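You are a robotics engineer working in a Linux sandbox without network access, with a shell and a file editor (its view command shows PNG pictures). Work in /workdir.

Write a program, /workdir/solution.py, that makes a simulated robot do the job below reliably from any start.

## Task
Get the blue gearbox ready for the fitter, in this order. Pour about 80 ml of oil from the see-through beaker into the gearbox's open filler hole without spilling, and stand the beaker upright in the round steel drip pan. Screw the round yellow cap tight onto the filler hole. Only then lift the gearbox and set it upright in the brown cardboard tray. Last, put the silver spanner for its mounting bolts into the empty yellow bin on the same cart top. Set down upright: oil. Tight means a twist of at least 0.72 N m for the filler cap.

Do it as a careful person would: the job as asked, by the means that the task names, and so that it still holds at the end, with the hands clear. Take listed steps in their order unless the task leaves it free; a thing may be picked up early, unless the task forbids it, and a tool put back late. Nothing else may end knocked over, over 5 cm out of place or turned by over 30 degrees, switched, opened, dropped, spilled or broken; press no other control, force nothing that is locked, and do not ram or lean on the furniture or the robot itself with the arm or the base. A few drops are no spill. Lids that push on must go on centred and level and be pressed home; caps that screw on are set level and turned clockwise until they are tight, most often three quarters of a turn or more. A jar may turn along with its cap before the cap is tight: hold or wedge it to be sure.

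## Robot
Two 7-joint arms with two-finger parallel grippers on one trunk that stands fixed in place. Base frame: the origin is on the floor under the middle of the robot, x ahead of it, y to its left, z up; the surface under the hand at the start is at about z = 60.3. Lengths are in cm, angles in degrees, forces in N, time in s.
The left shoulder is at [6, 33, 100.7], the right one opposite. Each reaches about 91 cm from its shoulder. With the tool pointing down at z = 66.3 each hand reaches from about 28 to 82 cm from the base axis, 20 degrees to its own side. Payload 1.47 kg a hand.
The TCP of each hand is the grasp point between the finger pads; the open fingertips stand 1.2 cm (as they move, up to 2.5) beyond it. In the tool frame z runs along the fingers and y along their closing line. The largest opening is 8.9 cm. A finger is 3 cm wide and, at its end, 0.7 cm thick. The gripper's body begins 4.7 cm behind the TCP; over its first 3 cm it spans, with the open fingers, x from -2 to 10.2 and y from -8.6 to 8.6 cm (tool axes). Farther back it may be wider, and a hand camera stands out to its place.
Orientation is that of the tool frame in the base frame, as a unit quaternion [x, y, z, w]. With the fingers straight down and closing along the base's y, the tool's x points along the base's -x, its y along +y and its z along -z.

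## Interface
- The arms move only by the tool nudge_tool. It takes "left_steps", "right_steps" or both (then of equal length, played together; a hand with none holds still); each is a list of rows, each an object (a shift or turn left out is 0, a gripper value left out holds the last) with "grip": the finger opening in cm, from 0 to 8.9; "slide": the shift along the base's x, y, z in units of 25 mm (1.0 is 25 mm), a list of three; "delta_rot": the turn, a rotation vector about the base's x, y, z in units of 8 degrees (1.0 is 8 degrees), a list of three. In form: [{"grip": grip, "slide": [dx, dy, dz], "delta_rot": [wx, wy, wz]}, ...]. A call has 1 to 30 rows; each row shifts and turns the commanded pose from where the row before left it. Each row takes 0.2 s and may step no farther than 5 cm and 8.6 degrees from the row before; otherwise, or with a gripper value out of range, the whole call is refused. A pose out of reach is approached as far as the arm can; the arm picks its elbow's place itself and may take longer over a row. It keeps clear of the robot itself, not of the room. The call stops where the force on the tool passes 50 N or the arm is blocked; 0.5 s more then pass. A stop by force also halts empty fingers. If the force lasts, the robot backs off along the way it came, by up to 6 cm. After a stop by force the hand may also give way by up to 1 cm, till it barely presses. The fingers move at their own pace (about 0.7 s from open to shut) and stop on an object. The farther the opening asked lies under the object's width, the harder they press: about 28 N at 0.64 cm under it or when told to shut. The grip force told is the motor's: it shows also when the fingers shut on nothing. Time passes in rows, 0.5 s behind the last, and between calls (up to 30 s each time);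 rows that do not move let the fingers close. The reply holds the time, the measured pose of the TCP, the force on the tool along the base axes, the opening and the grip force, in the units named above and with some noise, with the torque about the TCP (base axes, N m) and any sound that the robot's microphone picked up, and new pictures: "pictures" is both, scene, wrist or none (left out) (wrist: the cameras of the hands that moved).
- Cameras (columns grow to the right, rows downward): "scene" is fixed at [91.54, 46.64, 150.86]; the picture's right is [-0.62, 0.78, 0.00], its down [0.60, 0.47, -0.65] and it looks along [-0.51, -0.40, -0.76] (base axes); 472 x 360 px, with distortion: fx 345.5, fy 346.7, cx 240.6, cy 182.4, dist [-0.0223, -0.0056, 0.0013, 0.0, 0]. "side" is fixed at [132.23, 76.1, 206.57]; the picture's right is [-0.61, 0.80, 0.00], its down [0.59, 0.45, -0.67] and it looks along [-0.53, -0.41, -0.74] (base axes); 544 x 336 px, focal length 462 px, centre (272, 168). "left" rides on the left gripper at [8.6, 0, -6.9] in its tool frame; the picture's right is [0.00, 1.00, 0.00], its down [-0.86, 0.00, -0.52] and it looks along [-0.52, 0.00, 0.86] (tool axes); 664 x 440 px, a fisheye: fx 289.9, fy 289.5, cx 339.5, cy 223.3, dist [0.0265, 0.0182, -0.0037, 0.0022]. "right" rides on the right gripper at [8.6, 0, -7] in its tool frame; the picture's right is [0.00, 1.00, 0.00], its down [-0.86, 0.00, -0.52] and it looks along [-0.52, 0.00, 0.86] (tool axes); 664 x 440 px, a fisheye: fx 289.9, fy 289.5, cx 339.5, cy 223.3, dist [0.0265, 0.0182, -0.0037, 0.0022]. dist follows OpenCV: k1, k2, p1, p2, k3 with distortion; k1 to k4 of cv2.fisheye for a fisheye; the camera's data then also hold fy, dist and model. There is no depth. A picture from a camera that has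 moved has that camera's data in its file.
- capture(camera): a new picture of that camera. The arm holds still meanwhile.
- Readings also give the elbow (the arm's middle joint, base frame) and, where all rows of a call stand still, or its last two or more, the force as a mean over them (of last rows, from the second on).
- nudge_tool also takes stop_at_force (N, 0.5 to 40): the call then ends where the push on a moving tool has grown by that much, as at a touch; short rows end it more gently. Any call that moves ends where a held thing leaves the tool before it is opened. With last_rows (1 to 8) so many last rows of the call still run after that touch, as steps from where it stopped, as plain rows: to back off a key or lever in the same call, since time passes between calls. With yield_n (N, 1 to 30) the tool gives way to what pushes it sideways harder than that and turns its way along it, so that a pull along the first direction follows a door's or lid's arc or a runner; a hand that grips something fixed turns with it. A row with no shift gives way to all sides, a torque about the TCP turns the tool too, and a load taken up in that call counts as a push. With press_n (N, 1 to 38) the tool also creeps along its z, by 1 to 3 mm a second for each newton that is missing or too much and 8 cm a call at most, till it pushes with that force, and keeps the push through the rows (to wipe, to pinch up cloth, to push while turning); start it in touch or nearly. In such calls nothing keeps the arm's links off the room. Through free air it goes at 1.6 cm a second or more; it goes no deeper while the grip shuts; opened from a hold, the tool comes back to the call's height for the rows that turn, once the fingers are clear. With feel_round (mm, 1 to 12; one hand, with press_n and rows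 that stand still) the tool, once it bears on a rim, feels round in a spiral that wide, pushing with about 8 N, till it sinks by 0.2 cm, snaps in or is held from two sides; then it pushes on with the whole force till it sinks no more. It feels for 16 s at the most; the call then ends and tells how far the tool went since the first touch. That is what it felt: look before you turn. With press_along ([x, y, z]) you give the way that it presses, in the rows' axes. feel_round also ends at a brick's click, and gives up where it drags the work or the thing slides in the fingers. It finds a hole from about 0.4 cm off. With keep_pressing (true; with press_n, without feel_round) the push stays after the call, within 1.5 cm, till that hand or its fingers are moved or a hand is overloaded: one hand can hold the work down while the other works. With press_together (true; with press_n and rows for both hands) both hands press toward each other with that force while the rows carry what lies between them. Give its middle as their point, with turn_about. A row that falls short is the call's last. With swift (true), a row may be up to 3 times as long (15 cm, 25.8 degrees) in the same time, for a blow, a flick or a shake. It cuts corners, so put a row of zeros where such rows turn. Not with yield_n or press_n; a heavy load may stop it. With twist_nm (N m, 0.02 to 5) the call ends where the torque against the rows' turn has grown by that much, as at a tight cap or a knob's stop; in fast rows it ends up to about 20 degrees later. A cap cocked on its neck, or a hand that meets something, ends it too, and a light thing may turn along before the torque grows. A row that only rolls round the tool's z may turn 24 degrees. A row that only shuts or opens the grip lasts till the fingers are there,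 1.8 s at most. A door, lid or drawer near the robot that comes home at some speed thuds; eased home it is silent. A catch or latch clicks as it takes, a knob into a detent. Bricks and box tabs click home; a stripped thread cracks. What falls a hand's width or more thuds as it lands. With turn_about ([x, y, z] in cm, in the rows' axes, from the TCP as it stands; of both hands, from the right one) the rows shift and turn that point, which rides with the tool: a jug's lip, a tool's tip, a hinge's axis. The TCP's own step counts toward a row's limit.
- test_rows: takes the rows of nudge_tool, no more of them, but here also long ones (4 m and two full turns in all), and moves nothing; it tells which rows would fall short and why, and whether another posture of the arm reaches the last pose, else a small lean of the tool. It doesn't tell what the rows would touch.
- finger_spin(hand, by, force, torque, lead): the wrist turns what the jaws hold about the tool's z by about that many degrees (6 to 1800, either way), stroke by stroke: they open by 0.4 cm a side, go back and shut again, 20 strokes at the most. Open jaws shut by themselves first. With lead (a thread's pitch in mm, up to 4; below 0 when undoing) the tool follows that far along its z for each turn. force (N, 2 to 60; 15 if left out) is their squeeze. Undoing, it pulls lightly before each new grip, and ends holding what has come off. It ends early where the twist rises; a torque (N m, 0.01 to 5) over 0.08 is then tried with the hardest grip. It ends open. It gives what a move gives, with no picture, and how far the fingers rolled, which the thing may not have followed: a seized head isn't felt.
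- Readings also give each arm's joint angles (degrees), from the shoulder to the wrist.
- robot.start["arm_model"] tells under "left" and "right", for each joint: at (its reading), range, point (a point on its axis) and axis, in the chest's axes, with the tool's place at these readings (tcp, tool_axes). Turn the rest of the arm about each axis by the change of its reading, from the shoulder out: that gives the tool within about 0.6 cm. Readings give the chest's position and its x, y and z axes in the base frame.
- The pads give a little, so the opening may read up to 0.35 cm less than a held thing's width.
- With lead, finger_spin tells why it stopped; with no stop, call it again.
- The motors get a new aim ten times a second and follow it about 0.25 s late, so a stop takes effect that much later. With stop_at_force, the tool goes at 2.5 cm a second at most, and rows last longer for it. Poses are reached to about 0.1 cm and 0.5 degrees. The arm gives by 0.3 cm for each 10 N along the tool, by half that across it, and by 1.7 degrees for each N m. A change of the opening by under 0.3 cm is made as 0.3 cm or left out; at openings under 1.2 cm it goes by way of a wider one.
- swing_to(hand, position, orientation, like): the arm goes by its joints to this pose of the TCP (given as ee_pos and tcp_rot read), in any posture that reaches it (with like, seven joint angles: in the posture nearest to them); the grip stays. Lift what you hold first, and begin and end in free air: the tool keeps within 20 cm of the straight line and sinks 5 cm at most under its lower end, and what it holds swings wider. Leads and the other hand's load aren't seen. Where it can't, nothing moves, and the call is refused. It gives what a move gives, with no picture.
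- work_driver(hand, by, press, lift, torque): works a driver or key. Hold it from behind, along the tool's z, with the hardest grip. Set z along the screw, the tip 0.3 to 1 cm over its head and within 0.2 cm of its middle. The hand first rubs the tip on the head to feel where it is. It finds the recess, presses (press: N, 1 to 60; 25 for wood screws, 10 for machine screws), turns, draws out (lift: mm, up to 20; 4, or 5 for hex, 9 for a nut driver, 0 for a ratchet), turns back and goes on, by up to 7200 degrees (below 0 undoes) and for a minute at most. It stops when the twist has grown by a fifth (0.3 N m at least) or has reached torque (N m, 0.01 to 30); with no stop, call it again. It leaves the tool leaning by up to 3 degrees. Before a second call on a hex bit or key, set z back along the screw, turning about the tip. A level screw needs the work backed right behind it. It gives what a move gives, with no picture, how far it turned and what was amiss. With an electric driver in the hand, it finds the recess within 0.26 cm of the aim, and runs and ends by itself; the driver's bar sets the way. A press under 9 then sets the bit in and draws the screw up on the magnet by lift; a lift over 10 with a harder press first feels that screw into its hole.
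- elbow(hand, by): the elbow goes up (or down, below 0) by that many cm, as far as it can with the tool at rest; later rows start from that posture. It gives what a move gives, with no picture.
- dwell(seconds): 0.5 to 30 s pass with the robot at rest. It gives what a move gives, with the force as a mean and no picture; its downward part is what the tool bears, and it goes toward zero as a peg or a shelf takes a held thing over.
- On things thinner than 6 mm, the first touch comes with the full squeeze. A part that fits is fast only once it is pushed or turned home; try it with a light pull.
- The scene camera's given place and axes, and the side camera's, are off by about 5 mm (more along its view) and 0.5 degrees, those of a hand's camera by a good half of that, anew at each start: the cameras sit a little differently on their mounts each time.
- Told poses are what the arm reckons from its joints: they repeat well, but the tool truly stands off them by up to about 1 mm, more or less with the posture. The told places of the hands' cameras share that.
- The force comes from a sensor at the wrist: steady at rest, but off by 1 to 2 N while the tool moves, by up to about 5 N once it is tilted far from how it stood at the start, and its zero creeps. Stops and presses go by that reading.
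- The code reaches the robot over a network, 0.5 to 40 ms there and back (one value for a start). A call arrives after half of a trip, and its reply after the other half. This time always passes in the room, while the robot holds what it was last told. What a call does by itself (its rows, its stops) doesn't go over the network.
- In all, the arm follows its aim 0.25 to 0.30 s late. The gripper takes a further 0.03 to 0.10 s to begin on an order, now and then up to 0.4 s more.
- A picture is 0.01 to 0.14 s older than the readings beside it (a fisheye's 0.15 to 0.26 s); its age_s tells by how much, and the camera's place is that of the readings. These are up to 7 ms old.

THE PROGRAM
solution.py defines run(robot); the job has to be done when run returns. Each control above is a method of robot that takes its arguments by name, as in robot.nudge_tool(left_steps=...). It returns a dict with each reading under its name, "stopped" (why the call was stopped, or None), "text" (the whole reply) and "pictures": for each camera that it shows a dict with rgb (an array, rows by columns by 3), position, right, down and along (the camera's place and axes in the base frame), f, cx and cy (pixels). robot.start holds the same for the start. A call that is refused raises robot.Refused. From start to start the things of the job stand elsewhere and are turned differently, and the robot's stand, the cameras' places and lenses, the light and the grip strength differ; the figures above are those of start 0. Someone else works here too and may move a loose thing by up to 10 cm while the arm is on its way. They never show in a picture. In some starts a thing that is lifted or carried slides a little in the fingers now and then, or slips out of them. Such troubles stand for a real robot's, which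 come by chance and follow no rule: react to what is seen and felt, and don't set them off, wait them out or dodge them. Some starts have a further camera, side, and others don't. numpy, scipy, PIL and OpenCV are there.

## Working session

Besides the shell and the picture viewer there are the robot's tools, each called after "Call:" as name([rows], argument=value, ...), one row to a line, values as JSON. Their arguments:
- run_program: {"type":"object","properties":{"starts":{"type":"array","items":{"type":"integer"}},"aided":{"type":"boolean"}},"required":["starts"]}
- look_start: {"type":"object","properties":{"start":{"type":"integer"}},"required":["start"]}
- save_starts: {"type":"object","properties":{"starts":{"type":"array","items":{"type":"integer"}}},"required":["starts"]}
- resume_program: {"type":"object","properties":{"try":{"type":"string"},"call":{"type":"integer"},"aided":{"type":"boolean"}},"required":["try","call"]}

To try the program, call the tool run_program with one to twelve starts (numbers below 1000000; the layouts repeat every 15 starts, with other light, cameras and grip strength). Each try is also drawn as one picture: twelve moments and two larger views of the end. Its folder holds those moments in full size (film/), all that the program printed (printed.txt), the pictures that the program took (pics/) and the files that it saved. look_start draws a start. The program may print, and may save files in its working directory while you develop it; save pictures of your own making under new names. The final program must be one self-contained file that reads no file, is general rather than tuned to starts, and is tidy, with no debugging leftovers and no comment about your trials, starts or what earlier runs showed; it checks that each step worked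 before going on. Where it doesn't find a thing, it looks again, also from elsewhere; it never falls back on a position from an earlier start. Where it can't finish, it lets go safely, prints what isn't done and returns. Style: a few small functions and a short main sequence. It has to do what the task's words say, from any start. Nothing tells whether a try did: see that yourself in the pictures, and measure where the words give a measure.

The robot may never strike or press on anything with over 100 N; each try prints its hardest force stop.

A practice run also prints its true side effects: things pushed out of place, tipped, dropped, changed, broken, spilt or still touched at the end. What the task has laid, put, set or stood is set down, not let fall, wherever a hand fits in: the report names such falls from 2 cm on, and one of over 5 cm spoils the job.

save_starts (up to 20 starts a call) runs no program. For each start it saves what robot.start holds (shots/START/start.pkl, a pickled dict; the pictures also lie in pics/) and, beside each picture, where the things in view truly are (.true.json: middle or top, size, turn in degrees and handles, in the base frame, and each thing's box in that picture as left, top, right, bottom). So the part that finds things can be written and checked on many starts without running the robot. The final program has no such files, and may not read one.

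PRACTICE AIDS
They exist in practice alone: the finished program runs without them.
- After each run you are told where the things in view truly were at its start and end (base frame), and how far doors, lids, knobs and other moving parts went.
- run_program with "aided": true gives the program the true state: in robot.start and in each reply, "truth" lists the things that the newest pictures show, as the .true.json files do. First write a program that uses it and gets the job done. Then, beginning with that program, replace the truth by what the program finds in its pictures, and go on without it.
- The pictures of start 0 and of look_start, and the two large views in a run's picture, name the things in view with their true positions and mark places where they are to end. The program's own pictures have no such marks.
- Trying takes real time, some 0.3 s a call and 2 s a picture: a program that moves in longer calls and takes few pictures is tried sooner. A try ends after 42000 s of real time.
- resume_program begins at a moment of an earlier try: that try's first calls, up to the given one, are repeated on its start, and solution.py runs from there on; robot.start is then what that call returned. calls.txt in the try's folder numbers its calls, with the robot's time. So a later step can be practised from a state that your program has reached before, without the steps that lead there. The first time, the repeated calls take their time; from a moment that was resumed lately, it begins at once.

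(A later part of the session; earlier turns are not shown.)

Call:
run_program(starts=[0,1,2,3,5,6,7,9,10,12,13,14], aided=true)

```text
start 0: the program ran to its end; ended at 563 s after 342 calls; force stops 0; side effects: none; picture: runs/021_start0/film.png
truly, at the start (base frame, cm): oil beaker middle [49.2, -0.6, 66.3], turned 167.0 degrees; worm gearbox middle [30.9, -9.0, 66.2], turned -124.0 degrees; wash beaker top [25.1, 26.7, 60.7], turned 8.0 degrees; kit tray top [66.8, 1.7, 60.7], turned 85.0 degrees; spanner middle [42.0, 22.0, 60.7], turned 90.0 degrees; parts bin middle [65.4, 30.6, 66.8], turned -90.0 degrees; filler cap middle [50.0, -20.4, 61.1], turned -90.0 degrees; cleaning pan middle [25.1, 26.7, 63.3], turned 8.0 degrees; kit tray middle [66.8, 1.7, 62.8], turned 85.0 degrees
truly, at the end (base frame, cm): oil beaker middle [24.9, 26.7, 66.7], turned 154.0 degrees; worm gearbox middle [66.7, 1.4, 66.6], turned -95.0 degrees; wash beaker top [25.1, 26.7, 60.7], turned 8.0 degrees; kit tray top [66.8, 1.7, 60.7], turned 85.0 degrees; spanner middle [42.0, 22.1, 60.7], turned 90.0 degrees; parts bin middle [65.4, 30.6, 66.8], turned -90.0 degrees
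truly, parts that move: tool cart first drawer slides from 0 (shut) to 460 (open) mm: 0 at the start, 0 to 0 on the way, 0 at the end; tool cart second drawer slides from 0 (shut) to 460 (open) mm: 0 at the start, 0 to 0 on the way, 0 at the end
Could not set the gearbox in the tray: the tray is out of sight
Could not put the spanner into the bin: a move was stopped: stopped in row 4 (left hand): the held thing left the tool; the commanded pose is now the measured one
Could not put the spanner into the bin: there is no room to move the spanner
real 1238 calls 342 pics 77

start 1: the program ran to its end; ended at 454 s after 276 calls; force stops 1, the hardest at 85 N; side effects: none; picture: runs/021_start1/film.png
truly, at the start (base frame, cm): oil beaker middle [42.4, 8.6, 66.3], turned -176.0 degrees; worm gearbox middle [43.1, -7.4, 66.2], turned 175.0 degrees; wash beaker top [30.4, 19.0, 60.7], turned -90.0 degrees; kit tray top [72.9, -2.5, 60.7], turned 76.0 degrees; spanner middle [42.5, 29.0, 60.7], turned 97.0 degrees; parts bin middle [72.4, 31.7, 66.8], turned -163.0 degrees; filler cap middle [51.4, -23.0, 61.1], turned -90.0 degrees
truly, at the end (base frame, cm): oil beaker middle [30.1, 19.0, 66.7], turned 161.0 degrees; worm gearbox middle [73.0, -2.5, 66.6], turned -104.0 degrees; wash beaker top [30.4, 19.0, 60.7], turned -90.0 degrees; kit tray top [72.9, -2.5, 60.7], turned 76.0 degrees; spanner middle [72.2, 32.1, 61.1], turned 138.0 degrees; parts bin middle [72.4, 31.7, 66.8], turned -163.0 degrees
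truly, parts that move: tool cart first drawer slides from 0 (shut) to 460 (open) mm: 0 at the start, 0 to 0 on the way, 0 at the end; tool cart second drawer slides from 0 (shut) to 460 (open) mm: 0 at the start, 0 to 0 on the way, 0 at the end
real 871 calls 276 pics 60

start 2: the program ran to its end; ended at 452 s after 272 calls; force stops 0; side effects: none; picture: runs/021_start2/film.png
truly, at the start (base frame, cm): oil beaker middle [55.0, -3.4, 66.3], turned 110.0 degrees; worm gearbox middle [39.2, -13.6, 66.2], turned -82.0 degrees; wash beaker top [31.0, 27.6, 60.7], turned 129.0 degrees; kit tray top [76.0, -10.1, 60.7], turned 84.0 degrees; spanner middle [49.9, 19.3, 60.7], turned 60.0 degrees; parts bin middle [78.7, 22.4, 66.8], turned 1.0 degrees; filler cap middle [58.1, -28.0, 61.1], turned -90.0 degrees; cleaning pan middle [31.0, 27.6, 63.3], turned 129.0 degrees
truly, at the end (base frame, cm): oil beaker middle [30.9, 27.7, 66.7], turned 95.0 degrees; worm gearbox middle [76.0, -10.2, 66.6], turned -96.0 degrees; wash beaker top [31.0, 27.6, 60.7], turned 129.0 degrees; kit tray top [76.0, -10.1, 60.7], turned 84.0 degrees; spanner middle [83.0, 21.9, 61.1], turned -89.0 degrees; parts bin middle [78.7, 22.4, 66.8], turned 1.0 degrees; cleaning pan middle [31.0, 27.6, 63.3], turned 129.0 degrees
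truly, parts that move: tool cart first drawer slides from 0 (shut) to 460 (open) mm: 0 at the start, 0 to 0 on the way, 0 at the end; tool cart second drawer slides from 0 (shut) to 460 (open) mm: 0 at the start, 0 to 0 on the way, 0 at the end
real 904 calls 272 pics 60

start 3: the program ran to its end; ended at 552 s after 327 calls; force stops 0; side effects: none; picture: runs/021_start3/film.png
truly, at the start (base frame, cm): oil beaker middle [72.3, 22.2, 66.3], turned -15.0 degrees; worm gearbox middle [38.3, 5.4, 66.2], turned -1.0 degrees; wash beaker top [37.6, 26.9, 60.7], turned -88.0 degrees; kit tray top [64.6, 2.6, 60.7], turned 180.0 degrees; spanner middle [47.1, 36.5, 60.7], turned 1.0 degrees; parts bin middle [75.4, 37.9, 66.8], turned -90.0 degrees; filler cap middle [60.0, -13.1, 61.1], turned -90.0 degrees; kit tray middle [64.6, 2.6, 62.8], turned 180.0 degrees; cleaning pan middle [37.6, 26.9, 63.3], turned -88.0 degrees
truly, at the end (base frame, cm): oil beaker middle [37.4, 26.8, 66.7], turned 179.0 degrees; worm gearbox middle [63.4, 2.5, 66.6], turned 0.0 degrees; wash beaker top [37.6, 26.9, 60.7], turned -88.0 degrees; kit tray top [64.6, 2.6, 60.7], turned 180.0 degrees; spanner middle [75.2, 39.9, 61.1], turned -15.0 degrees; parts bin middle [75.4, 37.9, 66.8], turned -90.0 degrees; cleaning pan middle [37.6, 26.9, 63.3], turned -88.0 degrees
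truly, parts that move: tool cart first drawer slides from 0 (shut) to 460 (open) mm: 0 at the start, 0 to 0 on the way, 0 at the end; tool cart second drawer slides from 0 (shut) to 460 (open) mm: 0 at the start, 0 to 0 on the way, 0 at the end
real 1251 calls 327 pics 70

start 5: the program ran to its end; ended at 476 s after 277 calls; force stops 0; side effects: none; picture: runs/021_start5/film.png
truly, at the start (base frame, cm): oil beaker middle [55.0, 16.7, 66.3], turned -90.0 degrees; worm gearbox middle [47.8, -1.1, 66.2], turned 80.0 degrees; wash beaker top [31.5, 31.6, 60.7], turned -71.0 degrees; kit tray top [76.1, 2.1, 60.7], turned 66.0 degrees; spanner middle [45.0, 24.8, 60.7], turned -102.0 degrees; parts bin middle [70.4, 32.7, 66.8], turned -90.0 degrees; filler cap middle [55.0, -18.3, 61.1], turned -90.0 degrees; cleaning pan middle [31.5, 31.6, 63.3], turned -71.0 degrees
truly, at the end (base frame, cm): oil beaker middle [31.3, 31.7, 66.7], turned 95.0 degrees; worm gearbox middle [76.1, 2.1, 66.6], turned 64.0 degrees; wash beaker top [31.5, 31.6, 60.7], turned -71.0 degrees; kit tray top [76.1, 2.1, 60.7], turned 66.0 degrees; spanner middle [71.0, 32.8, 61.1], turned -30.0 degrees; parts bin middle [70.4, 32.7, 66.8], turned -90.0 degrees; cleaning pan middle [31.5, 31.6, 63.3], turned -71.0 degrees
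truly, parts that move: tool cart first drawer slides from 0 (shut) to 460 (open) mm: 0 at the start, 0 to 0 on the way, 0 at the end; tool cart second drawer slides from 0 (shut) to 460 (open) mm: 0 at the start, 0 to 0 on the way, 0 at the end
real 994 calls 277 pics 60

start 6: the program ran to its end; ended at 520 s after 311 calls; force stops 0; side effects: none; picture: runs/021_start6/film.png
truly, at the start (base frame, cm): oil beaker middle [61.6, 8.0, 66.3], turned 84.0 degrees; worm gearbox middle [45.8, -8.9, 66.2], turned 165.0 degrees; wash beaker top [35.4, 14.0, 60.7], turned 90.0 degrees; kit tray top [81.1, 1.2, 60.7], turned 179.0 degrees; spanner middle [52.5, 13.6, 60.7], turned 95.0 degrees; parts bin middle [80.0, 30.3, 66.8], turned -174.0 degrees; filler cap middle [65.7, -18.0, 61.1], turned -90.0 degrees; cleaning pan middle [35.4, 14.0, 63.3], turned 90.0 degrees
truly, at the end (base frame, cm): oil beaker middle [35.1, 14.0, 66.7], turned 66.0 degrees; worm gearbox middle [80.1, 0.9, 66.6], turned 176.0 degrees; wash beaker top [35.4, 14.0, 60.7], turned 90.0 degrees; kit tray top [81.1, 1.2, 60.7], turned 179.0 degrees; spanner middle [82.5, 29.7, 61.1], turned -114.0 degrees; parts bin middle [80.0, 30.3, 66.8], turned -174.0 degrees
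truly, parts that move: tool cart first drawer slides from 0 (shut) to 460 (open) mm: 0 at the start, 0 to 0 on the way, 0 at the end; tool cart second drawer slides from 0 (shut) to 460 (open) mm: 0 at the start, 0 to 0 on the way, 0 at the end
Could not set up the cameras: the left camera's views of the gearbox do not agree
real 1622 calls 311 pics 69

start 7: the program ran to its end; ended at 616 s after 365 calls; force stops 0; side effects: none; picture: runs/021_start7/film.png
truly, at the start (base frame, cm): oil beaker middle [80.2, 19.1, 66.3], turned 3.0 degrees; worm gearbox middle [33.7, -7.0, 66.2], turned -170.0 degrees; wash beaker top [31.5, 40.3, 60.7], turned -137.0 degrees; kit tray top [77.2, -11.6, 60.7], turned 103.0 degrees; spanner middle [39.4, 14.3, 60.7], turned 17.0 degrees; parts bin middle [68.4, 34.8, 66.8], turned -93.0 degrees; filler cap middle [58.7, -18.0, 61.1], turned -90.0 degrees; cleaning pan middle [31.5, 40.3, 63.3], turned -137.0 degrees
truly, at the end (base frame, cm): oil beaker middle [31.6, 40.2, 66.7], turned -132.0 degrees; worm gearbox middle [77.1, -11.4, 66.6], turned 103.0 degrees; wash beaker top [31.5, 40.3, 60.7], turned -137.0 degrees; kit tray top [77.2, -11.6, 60.7], turned 103.0 degrees; spanner middle [69.0, 34.9, 61.1], turned 27.0 degrees; parts bin middle [68.4, 34.8, 66.8], turned -93.0 degrees; cleaning pan middle [31.5, 40.3, 63.3], turned -137.0 degrees
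truly, parts that move: tool cart first drawer slides from 0 (shut) to 460 (open) mm: 0 at the start, 0 to 0 on the way, 0 at the end; tool cart second drawer slides from 0 (shut) to 460 (open) mm: 0 at the start, 0 to 0 on the way, 0 at the end
Could not set the gearbox in the tray: a move was stopped: stopped in row 3 (right hand): the force on the tool changed by as much as was asked; the commanded pose now lies on the row's line, as far along as the tool got
real 1359 calls 365 pics 82

start 9: the program ran to its end; ended at 509 s after 301 calls; force stops 0; side effects: none; picture: runs/021_start9/film.png
truly, at the start (base frame, cm): oil beaker middle [47.5, 14.3, 66.3], turned -7.0 degrees; worm gearbox middle [44.4, -6.7, 66.2], turned -177.0 degrees; wash beaker top [30.9, 19.0, 60.7], turned -90.0 degrees; kit tray top [67.3, -14.9, 60.7], turned -87.0 degrees; spanner middle [46.1, 30.0, 60.7], turned 76.0 degrees; parts bin middle [73.1, 24.1, 66.8], turned -44.0 degrees; filler cap middle [51.9, -23.0, 61.1], turned -90.0 degrees; cleaning pan middle [30.9, 19.0, 63.3], turned -90.0 degrees
truly, at the end (base frame, cm): oil beaker middle [30.8, 19.0, 66.7], turned 164.0 degrees; worm gearbox middle [67.2, -15.0, 66.6], turned 93.0 degrees; wash beaker top [30.9, 19.0, 60.7], turned -90.0 degrees; kit tray top [67.3, -14.9, 60.7], turned -87.0 degrees; spanner middle [64.9, 23.2, 64.8], turned 25.0 degrees; parts bin middle [73.1, 24.1, 66.8], turned -44.0 degrees
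truly, parts that move: tool cart first drawer slides from 0 (shut) to 460 (open) mm: 0 at the start, 0 to 0 on the way, 0 at the end; tool cart second drawer slides from 0 (shut) to 460 (open) mm: 0 at the start, 0 to 0 on the way, 0 at the end
Could not put the spanner into the bin: a move was stopped: stopped in row 9 (left hand): the held thing left the tool; the commanded pose is now the measured one
Could not put the spanner into the bin: the spanner is out of sight
real 1023 calls 301 pics 70

start 10: the program ran to its end; ended at 647 s after 362 calls; force stops 0; side effects: gearbox was dragged, not carried; picture: runs/021_start10/film.png
truly, at the start (base frame, cm): oil beaker middle [43.3, 17.2, 66.3], turned -90.0 degrees; worm gearbox middle [36.5, -7.5, 66.2], turned 56.0 degrees; wash beaker top [30.2, 26.3, 60.7], turned -1.0 degrees; kit tray top [74.1, -22.3, 60.7], turned -176.0 degrees; spanner middle [54.8, 25.8, 60.7], turned -114.0 degrees; parts bin middle [75.4, 17.3, 66.8], turned 168.0 degrees; filler cap middle [55.0, -24.7, 61.1], turned -90.0 degrees; cleaning pan middle [30.2, 26.3, 63.3], turned -1.0 degrees; kit tray middle [74.1, -22.3, 62.8], turned -176.0 degrees
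truly, at the end (base frame, cm): oil beaker middle [30.1, 26.2, 66.7], turned -84.0 degrees; worm gearbox middle [44.1, -9.0, 66.2], turned 55.0 degrees; wash beaker top [30.2, 26.3, 60.7], turned -1.0 degrees; kit tray top [74.1, -22.3, 60.7], turned -176.0 degrees; spanner middle [79.6, 16.4, 61.1], turned 78.0 degrees; parts bin middle [75.4, 17.3, 66.8], turned 168.0 degrees
truly, parts that move: tool cart first drawer slides from 0 (shut) to 460 (open) mm: 0 at the start, 0 to 0 on the way, 0 at the end; tool cart second drawer slides from 0 (shut) to 460 (open) mm: 0 at the start, 0 to 0 on the way, 0 at the end
Could not set up the cameras: the left camera's views of the gearbox do not agree
Could not set the gearbox in the tray: the right arm fell short of its aim
Could not set the gearbox in the tray: the right arm fell short of its aim
Could not put the spanner into the bin: a move was stopped: stopped in row 5 (left hand): the held thing left the tool; the commanded pose is now the measured one
real 2315 calls 362 pics 86

start 12: the program ran to its end; ended at 549 s after 333 calls; force stops 0; side effects: none; picture: runs/021_start12/film.png
truly, at the start (base frame, cm): oil beaker middle [66.7, 3.5, 66.3], turned 9.0 degrees; worm gearbox middle [40.2, -24.4, 66.2], turned 179.0 degrees; wash beaker top [39.0, 16.8, 60.7], turned 12.0 degrees; kit tray top [82.0, -13.0, 60.7], turned -90.0 degrees; spanner middle [57.5, 22.4, 60.7], turned 76.0 degrees; parts bin middle [80.4, 23.0, 66.8], turned -90.0 degrees; filler cap middle [65.0, -28.0, 61.1], turned -90.0 degrees; cleaning pan middle [39.0, 16.8, 63.3], turned 12.0 degrees
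truly, at the end (base frame, cm): oil beaker middle [38.9, 16.8, 66.7], turned -135.0 degrees; worm gearbox middle [81.5, -13.0, 66.6], turned -89.0 degrees; wash beaker top [39.0, 16.8, 60.7], turned 12.0 degrees; kit tray top [82.0, -13.0, 60.7], turned -90.0 degrees; spanner middle [78.9, 20.7, 61.1], turned 29.0 degrees; parts bin middle [80.4, 23.0, 66.8], turned -90.0 degrees
truly, parts that move: tool cart first drawer slides from 0 (shut) to 460 (open) mm: 0 at the start, 0 to 0 on the way, 0 at the end; tool cart second drawer slides from 0 (shut) to 460 (open) mm: 0 at the start, 0 to 0 on the way, 0 at the end
real 1154 calls 333 pics 70

start 13: the program ran to its end; ended at 467 s after 280 calls; force stops 0; side effects: none; picture: runs/021_start13/film.png
truly, at the start (base frame, cm): oil beaker middle [53.9, 14.4, 66.3], turned 3.0 degrees; worm gearbox middle [35.4, -7.2, 66.2], turned -112.0 degrees; wash beaker top [32.0, 20.8, 60.7], turned -166.0 degrees; kit tray top [76.7, 6.5, 60.7], turned 0.0 degrees; spanner middle [46.1, 37.0, 60.7], turned 144.0 degrees; parts bin middle [70.4, 34.7, 66.8], turned -90.0 degrees; filler cap middle [55.0, -16.3, 61.1], turned -90.0 degrees; cleaning pan middle [32.0, 20.8, 63.3], turned -166.0 degrees; kit tray middle [76.7, 6.5, 62.8], turned 0.0 degrees
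truly, at the end (base frame, cm): oil beaker middle [32.0, 20.7, 66.7], turned -176.0 degrees; worm gearbox middle [75.7, 5.9, 66.6], turned 179.0 degrees; wash beaker top [32.0, 20.8, 60.7], turned -166.0 degrees; kit tray top [76.7, 6.5, 60.7], turned 0.0 degrees; spanner middle [70.9, 34.8, 61.1], turned -150.0 degrees; parts bin middle [70.4, 34.7, 66.8], turned -90.0 degrees
truly, parts that move: tool cart first drawer slides from 0 (shut) to 460 (open) mm: 0 at the start, 0 to 0 on the way, 0 at the end; tool cart second drawer slides from 0 (shut) to 460 (open) mm: 0 at the start, 0 to 0 on the way, 0 at the end
real 939 calls 280 pics 60

start 14: the program ran to its end; ended at 514 s after 318 calls; force stops 0; side effects: none; picture: runs/021_start14/film.png
truly, at the start (base frame, cm): oil beaker middle [55.4, 6.4, 66.3], turned -81.0 degrees; worm gearbox middle [36.7, -12.7, 66.2], turned -127.0 degrees; wash beaker top [29.9, 16.3, 60.7], turned -2.0 degrees; kit tray top [76.5, 2.5, 60.7], turned 93.0 degrees; spanner middle [36.6, 40.1, 60.7], turned -13.0 degrees; parts bin middle [70.4, 37.4, 66.8], turned -90.0 degrees; filler cap middle [55.0, -13.6, 61.1], turned -90.0 degrees
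truly, at the end (base frame, cm): oil beaker middle [29.8, 16.1, 66.7], turned -116.0 degrees; worm gearbox middle [76.3, 2.4, 66.6], turned -85.0 degrees; wash beaker top [29.9, 16.3, 60.7], turned -2.0 degrees; kit tray top [76.5, 2.5, 60.7], turned 93.0 degrees; spanner middle [71.0, 37.5, 61.1], turned 30.0 degrees; parts bin middle [70.4, 37.4, 66.8], turned -90.0 degrees
truly, parts that move: tool cart first drawer slides from 0 (shut) to 460 (open) mm: 0 at the start, 0 to 0 on the way, 0 at the end; tool cart second drawer slides from 0 (shut) to 460 (open) mm: 0 at the start, 0 to 0 on the way, 0 at the end
real 1134 calls 318 pics 70
```

```bash
cd /workdir; cat > dev/lg.sh <<'EOF'
#!/bin/bash
# usage: lg.sh 021_start1 pattern [before] [after] [width]
grep -v "NOTE None | stops so far: [0-9]* *$" /workdir/runs/$1/log.txt | sed -e 's/trial\///' -e 's/pack_gearbox\/carry_gearbox\//pg\//' | grep -E -B${3:-0} -A${4:-0} "$2" | cut -c1-${5:-330}
EOF
chmod +x dev/lg.sh; dev/lg.sh 021_start1 "NOTE stopped.*(passed|over|50)" 6 6
```

```text
#123 t218 r16 fit_cap  | R29 [45.4 -5.1 72.9 -104.2 -0.1 -0.3] F[-2.9 -3.9 9.9] T[-0.15 0.13 0.01] w6.31 g27.7 q[55 29 -19 125 19 29 126]
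#124 t219 r3 fit_cap/grip  | R1 [45.4 -5.1 72.9 -104.2 -0.0 -0.4] F[0.0 -0.1 -0.1] T[0.01 -0.01 0.0] w8.06 g0.1 q[55 29 -19 125 19 29 126]
#125 t225 r8 fit_cap  | R26 [45.2 -4.8 72.6 35.6 0.1 0.2] F[0.1 0.0 0.0] T[-0.01 0.02 -0.01] w8.06 g0.0 q[26 28 9 125 -9 27 6]
#126 t230 r8 fit_cap  | R26 [45.3 -4.9 72.8 175.6 -0.2 0.3] F[-0.2 -0.1 0.0] T[0.0 -0.03 0.0] w8.06 g0.1 q[-1 34 36 123 -37 34 -114]
#127 t232 r3 fit_cap/grip  | R1 [45.3 -4.9 72.8 175.6 -0.2 0.3] F[-0.1 -0.1 0.3] T[0.01 -0.02 0.0] w6.35 g27.9 q[-1 34 36 123 -37 34 -114]
#128 t234 r5 fit_cap  | R29 [45.2 -5.5 72.4 151.2 -0.3 1.3] F[3.4 0.7 -1.1] T[0.11 -0.02 0.05] w6.35 g26.8 q[3 33 31 124 -32 33 -93]
   NOTE stopped in row 10 (right hand): the force on the tool passed its limit at 85 N (the readings are from after the stop); the commanded pose is now the measured one | stops so far: 1, the hardest at 85 N stopped in row 10 (right hand): the force on the tool passed its limit at 85 N (the readings are from after the stop); th
#129 t236 r2 fit_cap/grip  | R1 [45.1 -5.4 72.7 151.2 -0.2 1.2] F[0.0 -0.1 -0.2] T[0.01 0.0 0.0] w8.06 g0.0 q[3 32 31 124 -32 33 -93]
   NOTE None | stops so far: 1, the hardest at 85 N
#130 t237 r2 fit_cap/rise  | R5 [45.1 -5.4 86.3 151.2 -0.4 1.1] F[-0.1 -0.3 -0.1] T[0.03 -0.01 0.0] w8.06 g0.1 q[-7 14 44 122 -14 49 -106]
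   NOTE None | stops so far: 1, the hardest at 85 N
   TRUTH gearbox [ 45.43  -4.89 175.  ] -> [  45.74   -5.71 -158.  ] z 66.2
  FIND capped gearbox fit_cap/relocate/find v32 z86 err [-0.14 -0.08 -0.3 ] sure 2.07 (0.4s)
```

```bash
cd /workdir; dev/lg.sh 021_start10 "PLAN_CARRY" 2 42 | head -100
```

```text
#213 t393 r8 get_clear/park/swing swing_to | R0 [37.9 -50.0 100.0 0.1 0.1 -0.1] F[-0.5 -0.3 -0.1] T[0.04 -0.06 0.01] w8.87 g0.0 q[-26 -22 -2 133 -1 69 -27]
   cost 5.0 carry the gearbox
   PLAN_CARRY [ 71.7  -25.17   3.94]
#214 t402 r29 pg/approach/plan_grips/swing swing_to | R0 [46.7 -13.2 93.8 146.2 40.0 -0.1] F[-0.2 0.2 0.4] T[-0.05 -0.05 0.0] w8.87 g0.0 q[-36 31 58 101 7 85 -125]
#215 t404 r3 pg/approach/plan_grips/grip  | L1 [38.0 50.0 99.9 0.1 -0.2 0.0] F[-0.3 0.4 0.4] T[-0.05 -0.05 -0.01] w3.76 g0.0 q[-27 -22 -1 133 0 69 -28]
#216 t407 r11 pg/approach/plan_grips/swing swing_to | L0 [34.8 -6.8 87.0 -34.0 45.1 24.3] F[-0.1 0.4 0.6] T[-0.03 0.05 -0.08] w3.76 g0.1 q[47 31 38 127 86 -62 -69]
   PLAN_GRIPS {'right': array([-0.  , -1.93, 74.8 , 90.  , 40.  ,  0.  ]), 'left': array([ -1.21,  11.57,  68.01, 270.  ,  45.  ,  24.  ])}
#217 t408 r2 pg/approach/travel  | R1 [46.7 -13.3 93.1 146.0 40.0 0.0] F[-0.3 0.5 0.4] T[-0.09 -0.07 0.02] w8.87 g0.0 q[-36 31 57 102 7 84 -125]
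#218 t409 r3 pg/approach/travel  | L1 [34.9 -6.7 86.3 -34.0 45.1 23.6] F[-0.4 0.4 0.7] T[-0.04 0.03 -0.05] w3.76 g0.0 q[47 32 38 128 84 -62 -68]
  FIND capped gearbox pg/approach/relocate/find v51 z86 err [ 0.02  0.04 -0.98] sure 2.16 (0.6s)
#223 t416 r15 pg/approach  | L12 [35.0 -6.5 78.0 -35.9 44.9 24.2] F[-0.3 0.3 0.7] T[-0.02 0.04 -0.05] w3.76 g0.0 q[51 44 31 129 71 -65 -54] | R12 [46.8 -13.4 84.8 144.1 40.2 -0.0] F[-0.2 0.4 0.8] T[-0.11 -0.08 0.02] w8.87 g0.0 q[-33 38 52 107 3 73 -126]
  REFINE capped gearbox pg/approach/in_place/refine v53 z78 err [-0.02  0.07 -0.23] share 0.83
#228 t421 r9 pg/approach  | L8 [34.9 -6.5 72.1 -35.4 44.9 24.2] F[-0.3 0.2 0.5] T[-0.01 0.02 -0.04] w3.76 g0.0 q[53 55 28 125 64 -68 -48] | R8 [46.7 -13.3 78.8 144.6 39.6 0.0] F[-0.2 0.3 0.5] T[-0.08 -0.07 0.02] w8.87 g0.1 q[-30 44 48 108 -1 66 -127]
  REFINE capped gearbox pg/approach/in_place/refine v55 z72 err [-0.08  0.08 -0.62] share 0.84
#233 t426 r9 pg/approach  | L6 [35.0 -6.5 68.0 -35.4 44.9 24.2] F[-0.3 0.3 0.7] T[-0.03 0.04 -0.06] w3.76 g0.2 q[80 56 0 125 66 -50 -31] | R6 [46.6 -13.3 74.8 144.5 40.3 -0.0] F[-0.4 0.4 0.6] T[-0.1 -0.09 0.02] w8.87 g0.1 q[-28 49 45 108 -3 62 -128]
  REFINE capped gearbox pg/approach/in_place/refine v57 z68 err [ 0.01  0.1  -0.45] share 0.80
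#238 t428 r3 pg/approach  | L1 [35.0 -6.4 68.0 -35.9 44.9 23.7] F[0.3 0.3 0.7] T[-0.03 0.09 -0.07] w3.76 g0.1 q[79 56 0 126 64 -50 -30] | R1 [46.7 -13.3 74.8 144.5 39.8 -0.0] F[-0.2 0.3 0.5] T[-0.08 -0.06 0.02] w8.87 g0.1 q[-27 48 45 108 -3 62 -128]
#239 t429 r2 pack_gearbox/carry_gearbox  | L5 [35.0 -6.4 68.0 -35.9 44.9 23.7] F[0.0 0.5 0.8] T[-0.05 0.07 -0.09] w3.76 g0.1 q[79 56 0 126 64 -50 -30] | R5 [46.5 -13.2 74.6 144.5 39.8 -0.0] F[-0.1 0.2 0.3] T[-0.05 -0.03 0.01] w8.87 g0.0 q[-27 49 45 108 -3 62 -128]
>>> Could not set the gearbox in the tray: the right arm fell short of its aim
#240 t430 r3 get_clear/let_go/grip  | L1 [35.0 -6.4 68.0 -35.9 44.9 23.7] F[-0.1 0.2 0.6] T[-0.03 0.05 -0.06] w6.29 g0.1 q[79 56 0 126 64 -50 -30]
#241 t432 r6 get_clear/rise  | L7 [34.9 -6.4 86.3 -35.9 44.9 23.7] F[-0.2 0.4 0.6] T[-0.04 0.05 -0.07] w6.29 g0.0 q[80 24 1 130 91 -45 -66]
#242 t433 r4 get_clear/rise  | R4 [46.4 -13.1 86.3 144.5 39.6 0.0] F[-0.2 0.3 0.3] T[-0.07 -0.04 0.0] w8.87 g0.0 q[-34 36 54 108 4 74 -126]
#243 t436 r8 get_clear/park/swing swing_to | L0 [38.0 50.0 100.0 -0.1 0.1 -0.1] F[-0.1 0.3 0.6] T[-0.04 -0.01 -0.01] w6.29 g0.1 q[-27 -22 -1 133 0 69 -28]
#244 t439 r8 get_clear/park/swing swing_to | R0 [38.0 -50.0 100.0 -0.2 0.1 0.0] F[0.0 -0.1 -0.3] T[0.01 0.01 0.0] w8.87 g0.2 q[-27 -22 -1 133 0 69 -28]
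#245 t441 r6 survey/swing swing_to | L0 [47.0 27.1 95.0 -0.2 -0.0 0.0] F[-0.2 0.4 0.3] T[-0.05 -0.03 0.0] w6.29 g0.0 q[7 -9 1 130 0 59 8]
#246 t443 r7 survey/swing swing_to | R0 [47.0 -19.1 95.0 -0.0 0.1 -0.1] F[-0.3 -0.3 0.0] T[0.04 -0.03 0.0] w8.87 g0.0 q[17 -6 1 126 0 59 19]
#251 t448 r8 survey  | L7 [64.0 21.9 92.0 0.1 28.0 -0.0] F[-0.3 0.3 0.2] T[-0.05 -0.03 -0.05] w6.29 g0.0 q[10 11 1 122 -16 20 25] | R7 [64.0 -13.9 92.0 0.0 27.8 0.1] F[-0.5 -0.6 -0.3] T[0.06 -0.08 0.07] w8.87 g0.0 q[20 15 -1 116 -21 24 37]
  FIND tray survey/find v61 z92 err [-0.07  0.11  0.33] sure 2.32 (0.7s)
  FIND capped gearbox survey/find v61 z92 err [0.02 0.04 0.48] sure 2.02 (3.5s)
  FIND pan survey/find v61 z92 err [-0.19 -0.13  0.  ] sure 1.17 (1.2s)
  FIND beaker survey/find v61 z92 err [-0.55 -0.18  0.  ] sure 1.54 (1.6s)
  FIND bin survey/find v61 z92 err [-0.14 -0.5  -0.7 ] sure 1.97 (1.6s)
  FIND spanner survey/find v61 z92 err [-0.03 -0.16 -0.15] sure 2.00 (0.8s)
#256 t463 r39 survey  | L16 [37.9 50.0 100.0 -0.0 0.1 -0.1] F[-0.3 0.3 0.4] T[-0.04 -0.05 -0.01] w6.29 g0.1 q[-9 -23 -16 133 -7 69 -22] | R16 [37.9 -50.0 100.0 -0.1 0.1 0.0] F[-0.2 0.0 -0.4] T[-0.01 -0.02 0.01] w8.87 g0.2 q[-1 -24 -23 133 -10 70 -19]
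   cost 4.9 carry the gearbox
   PLAN_CARRY [ 71.44 -25.1    4.33]
#257 t473 r28 pg/approach/plan_grips/swing swing_to | R0 [46.8 -13.4 93.8 145.4 40.1 -0.2] F[-0.1 0.3 0.3] T[-0.07 -0.03 0.01] w8.87 g0.0 q[-36 31 58 102 7 84 -125]
#258 t474 r4 pg/approach/plan_grips/grip  | L1 [37.9 50.0 100.0 -0.1 0.1 0.0] F[-0.1 0.4 0.2] T[-0.06 -0.01 -0.01] w3.76 g0.1 q[-9 -23 -16 133 -7 69 -22]
#259 t478 r9 pg/approach/plan_grips/swing swing_to | L0 [34.9 -6.7 87.1 -34.7 44.9 24.0] F[-0.4 0.3 0.4] T[-0.04 0.0 -0.06] w3.76 g0.1 q[47 30 38 128 85 -61 -69]
   PLAN_GRIPS {'right': array([-0.  , -1.93, 74.8 , 90.  , 40.  ,  0.  ]), 'left': array([ -1.21,  11.57,  68.01, 270.  ,  45.  ,  24.  ])}
#260 t478 r3 pg/approach/travel  | R1 [46.7 -13.3 93.1 145.8 40.1 0.2] F[-0.1 0.4 0.3] T[-0.08 -0.03 0.03] w8.87 g0.1 q[-36 32 57 102 7 84 -125]
#261 t479 r2 pg/approach/travel  | L1 [34.9 -6.6 86.3 -34.7 44.9 24.0] F[-0.3 0.4 0.4] T[-0.04 -0.01 -0.08] w3.76 g0.1 q[47 31 38 128 84 -62 -68]
  FIND capped gearbox pg/approach/relocate/find v63 z86 err [ 0.02  0.03 -1.  ] sure 2.14 (0.7s)
#266 t486 r14 pg/approach  | L12 [35.1 -6.4 78.0 -35.8 45.1 24.1] F[-0.3 0.2 0.3] T[-0.02 -0.01 -0.05] w3.76 g0.1 q[50 44 31 130 70 -64 -54] | R12 [46.7 -13.3 84.8 143.9 39.9 -0.1] F[-0.3 0.3 0.5] T[-0.09 -0.06 0.0] w8.87 g0.1 q[-33 37 53 108 3 72 -126]
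  REFINE capped gearbox pg/approach/in_place/refine v65 z78 err [-0.04  0.08 -0.11] share 0.84
#271 t491 r11 pg/approach  | L9 [34.9 -6.5 72.0 -34.8 45.1 24.1] F[-0.3 0.2 0.7] T[-0.02 0.04 -0.05] w3.76 g0.1 q[53 55 28 125 65 -68 -48] | R9 [46.7 -13.4 78.8 144.9 39.9 -0.0] F[0.0 0.6 0.4] T[-0.1 -0.03 0.04] w8.87 g0.0 q[-30 44 48 108 -1 66 -127]
  REFINE capped gearbox pg/approach/in_place/refine v67 z72 err [-0.08  0.1  -0.24] share 0.84
#276 t496 r8 pg/approach  | L6 [34.9 -6.6 68.0 -34.9 44.9 24.0] F[-0.5 0.2 0.5] T[-0.03 0.0 -0.04] w3.76 g0.1 q[80 56 0 124 67 -50 -32] | R6 [46.6 -13.3 74.7 144.6 40.0 0.0] F[-0.1 0.1 0.1] T[-0.05 -0.03 0.01] w8.87 g0.0 q[-28 49 45 108 -3 62 -128]
  REFINE capped gearbox pg/approach/in_place/refine v69 z68 err [-0.03  0.12 -0.41] share 0.80
#281 t499 r2 pg/approach  | L1 [35.0 -6.4 68.0 -35.4 45.0 24.1] F[-0.5 0.0 0.7] T[-0.01 0.02 -0.03] w3.76 g0.0 q[80 56 0 125 66 -50 -31] | R1 [46.6 -13.2 74.9 144.6 40.0 0.0] F[-0.3 0.4 0.2] T[-0.08 -0.05 0.01] w8.87 g0.1 q[-28 49 45 108 -3 62 -128]
#282 t500 r3 pack_gearbox/carry_gearbox  | L6 [35.0 -6.4 68.0 -35.5 45.0 24.0] F[-0.7 0.3 0.6] T[-0.03 -0.02 -0.04] w3.76 g0.1 q[80 56 0 125 66 -50 -31] | R6 [46.2 -12.9 74.2 144.6 40.0 0.0] F[-0.3 0.5 0.3] T[-0.09 -0.05 0.02] w8.87 g0.1 q[-27 49 45 109 -3 61 -128]
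>>> Could not set the gearbox in the tray: the right arm fell short of its aim
#283 t501 r3 get_clear/let_go/grip  | L1 [35.0 -6.4 68.0 -35.5 45.0 24.0] F[-0.7 0.1 0.8] T[-0.01 0.01 -0.02] w6.29 g0.0 q[80 56 0 125 66 -50 -31]
#284 t503 r7 get_clear/rise  | L7 [34.9 -6.4 86.2 -35.5 45.0 24.0] F[-0.3 0.0 0.6] T[0.0 0.04 -0.02] w6.29 g0.0 q[81 25 1 130 91 -46 -66]
#285 t504 r5 get_clear/rise  | R5 [46.2 -12.9 86.3 144.6 39.9 -0.0] F[-0.3 0.4 0.2] T[-0.08 -0.04 0.01] w8.87 g0.0 q[-34 36 54 108 4 74 -126]
#286 t508 r13 get_clear/park/swing swing_to | L0 [38.0 50.0 100.0 -0.2 0.2 0.1] F[-0.4 0.1 0.7] T[-0.01 -0.06 -0.02] w6.29 g0.0 q[-27 -22 -1 133 0 69 -28]
#287 t511 r8 get_clear/park/swing swing_to | R0 [38.0 -50.0 100.0 -0.2 0.2 0.1] F[-0.1 0.0 0.0] T[0.0 -0.01 0.0] w8.87 g0.0 q[-27 -22 -1 133 0 69 -28]
#288 t515 r14 stow_spanner/spanner_in_bin/travel  | L15 [65.5 19.1 92.4 -12.8 27.5 -0.3] F[-0.4 0.3 0.8] T[-0.03 0.0 -0.04] w6.29 g0.0 q[-4 15 17 118 -10 21 8]
  FIND bin stow_spanner/spanner_in_bin/relocate/find v70 z92 err [ 0.17  0.18 -0.27] sure 2.10 (0.3s)
  FIND spanner stow_spanner/spanner_in_bin/find v70 z92 err [  26.39  -12.32 -169.67] sure 1.09 (0.2s)
#291 t518 r4 stow_spanner/grip  | L1 [65.5 19.1 92.4 -12.8 27.5 -0.3] F[-0.7 0.3 0.6] T[-0.03 -0.04 -0.03] w3.95 g0.1 q[-4 15 17 118 -10 21 8]
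   cost 2.7 move the spanner
   PLAN_SPANNER (array([  0.  ,   0.  ,  62.64, 180.  ,   0.  ,   0.  ]), array([ 0.  ,  3.05, 62.84,  0.  ,  0.  , 24.  ]))
#292 t523 r18 stow_spanner/approach/travel  | L17 [54.8 25.6 86.2 65.8 0.5 -0.1] F[-0.5 0.1 0.8] T[-0.02 -0.08 -0.01] w3.95 g0.0 q[5 12 4 121 -2 47 76]
  FIND spanner stow_spanner/approach/relocate/find v71 z86 err [-0.04 -0.09 -0.22] sure 2.07 (0.2s)
#295 t531 r21 stow_spanner/approach  | L19 [54.7 25.7 72.6 65.8 0.1 0.1] F[-0.6 0.3 0.5] T[-0.05 -0.09 -0.01] w3.95 g0.1 q[4 29 4 123 -4 28 78]
  REFINE spanner stow_spanner/approach/in_place/refine v72 z73 err [-0.03 -0.11 -0.18] share 0.89
#298 t535 r9 stow_spanner/approach  | L8 [54.8 25.7 66.6 65.8 0.1 0.1] F[-0.5 -0.2 0.4] T[0.03 -0.08 -0.02] w3.95 g0.0 q[5 38 3 121 -5 21 78]
  REFINE spanner stow_spanner/approach/in_place/refine v73 z67 err [-0.01 -0.1  -0.15] share 0.76
#301 t538 r6 stow_spanner/approach  | L4 [54.8 25.6 63.7 65.6 -0.4 -0.2] F[-0.6 -0.1 0.2] T[0.0 -0.1 -0.02] w3.95 g0.1 q[5 43 3 119 -5 18 78]
  REFINE spanner stow_spanner/approach/in_place/refine v74 z64 err [-0.02 -0.12 -0.14] share 0.77
#304 t540 r2 stow_spanner/approach  | L1 [54.8 25.7 63.5 66.2 0.1 -0.2] F[-0.7 0.6 0.9] T[-0.07 -0.11 -0.01] w3.95 g0.0 q[6 43 2 119 -5 18 78]
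   cost 2.7 move the spanner
   PLAN_SPANNER (array([  0.  ,   0.  ,  62.64, 180.  ,   0.  ,   0.  ]), array([ 0.  ,  3.05, 62.84,  0.  ,  0.  , 24.  ]))
#305 t543 r11 stow_spanner/touch_down  | L11 [54.8 25.7 62.7 66.2 0.1 -0.2] F[-0.5 0.2 1.0] T[-0.03 -0.08 -0.01] w3.95 g0.1 q[6 45 2 119 -5 17 78]
   NOTE stopped in row 8 (left hand): the force on the tool changed by as much as was asked; the commanded pose now lies on the row's line, as far along as the tool got | stopped in row 8 (left hand): the force on the tool changed by as much as was asked; the commanded pose now lies on the row's line, as far along as the tool go
#306 t544 r2 stow_spanner  | L1 [54.8 25.7 62.8 66.2 0.1 -0.2] F[-0.5 0.4 0.7] T[-0.05 -0.08 -0.01] w3.95 g0.1 q[6 44 2 119 -5 17 78]
#307 t545 r5 stow_spanner/take_up/grip  | L1 [54.8 25.7 62.8 66.1 0.1 -0.2] F[-0.3 0.1 0.5] T[0.0 -0.09 -0.02] w1.37 g24.6 q[6 44 2 119 -5 17 78]
```

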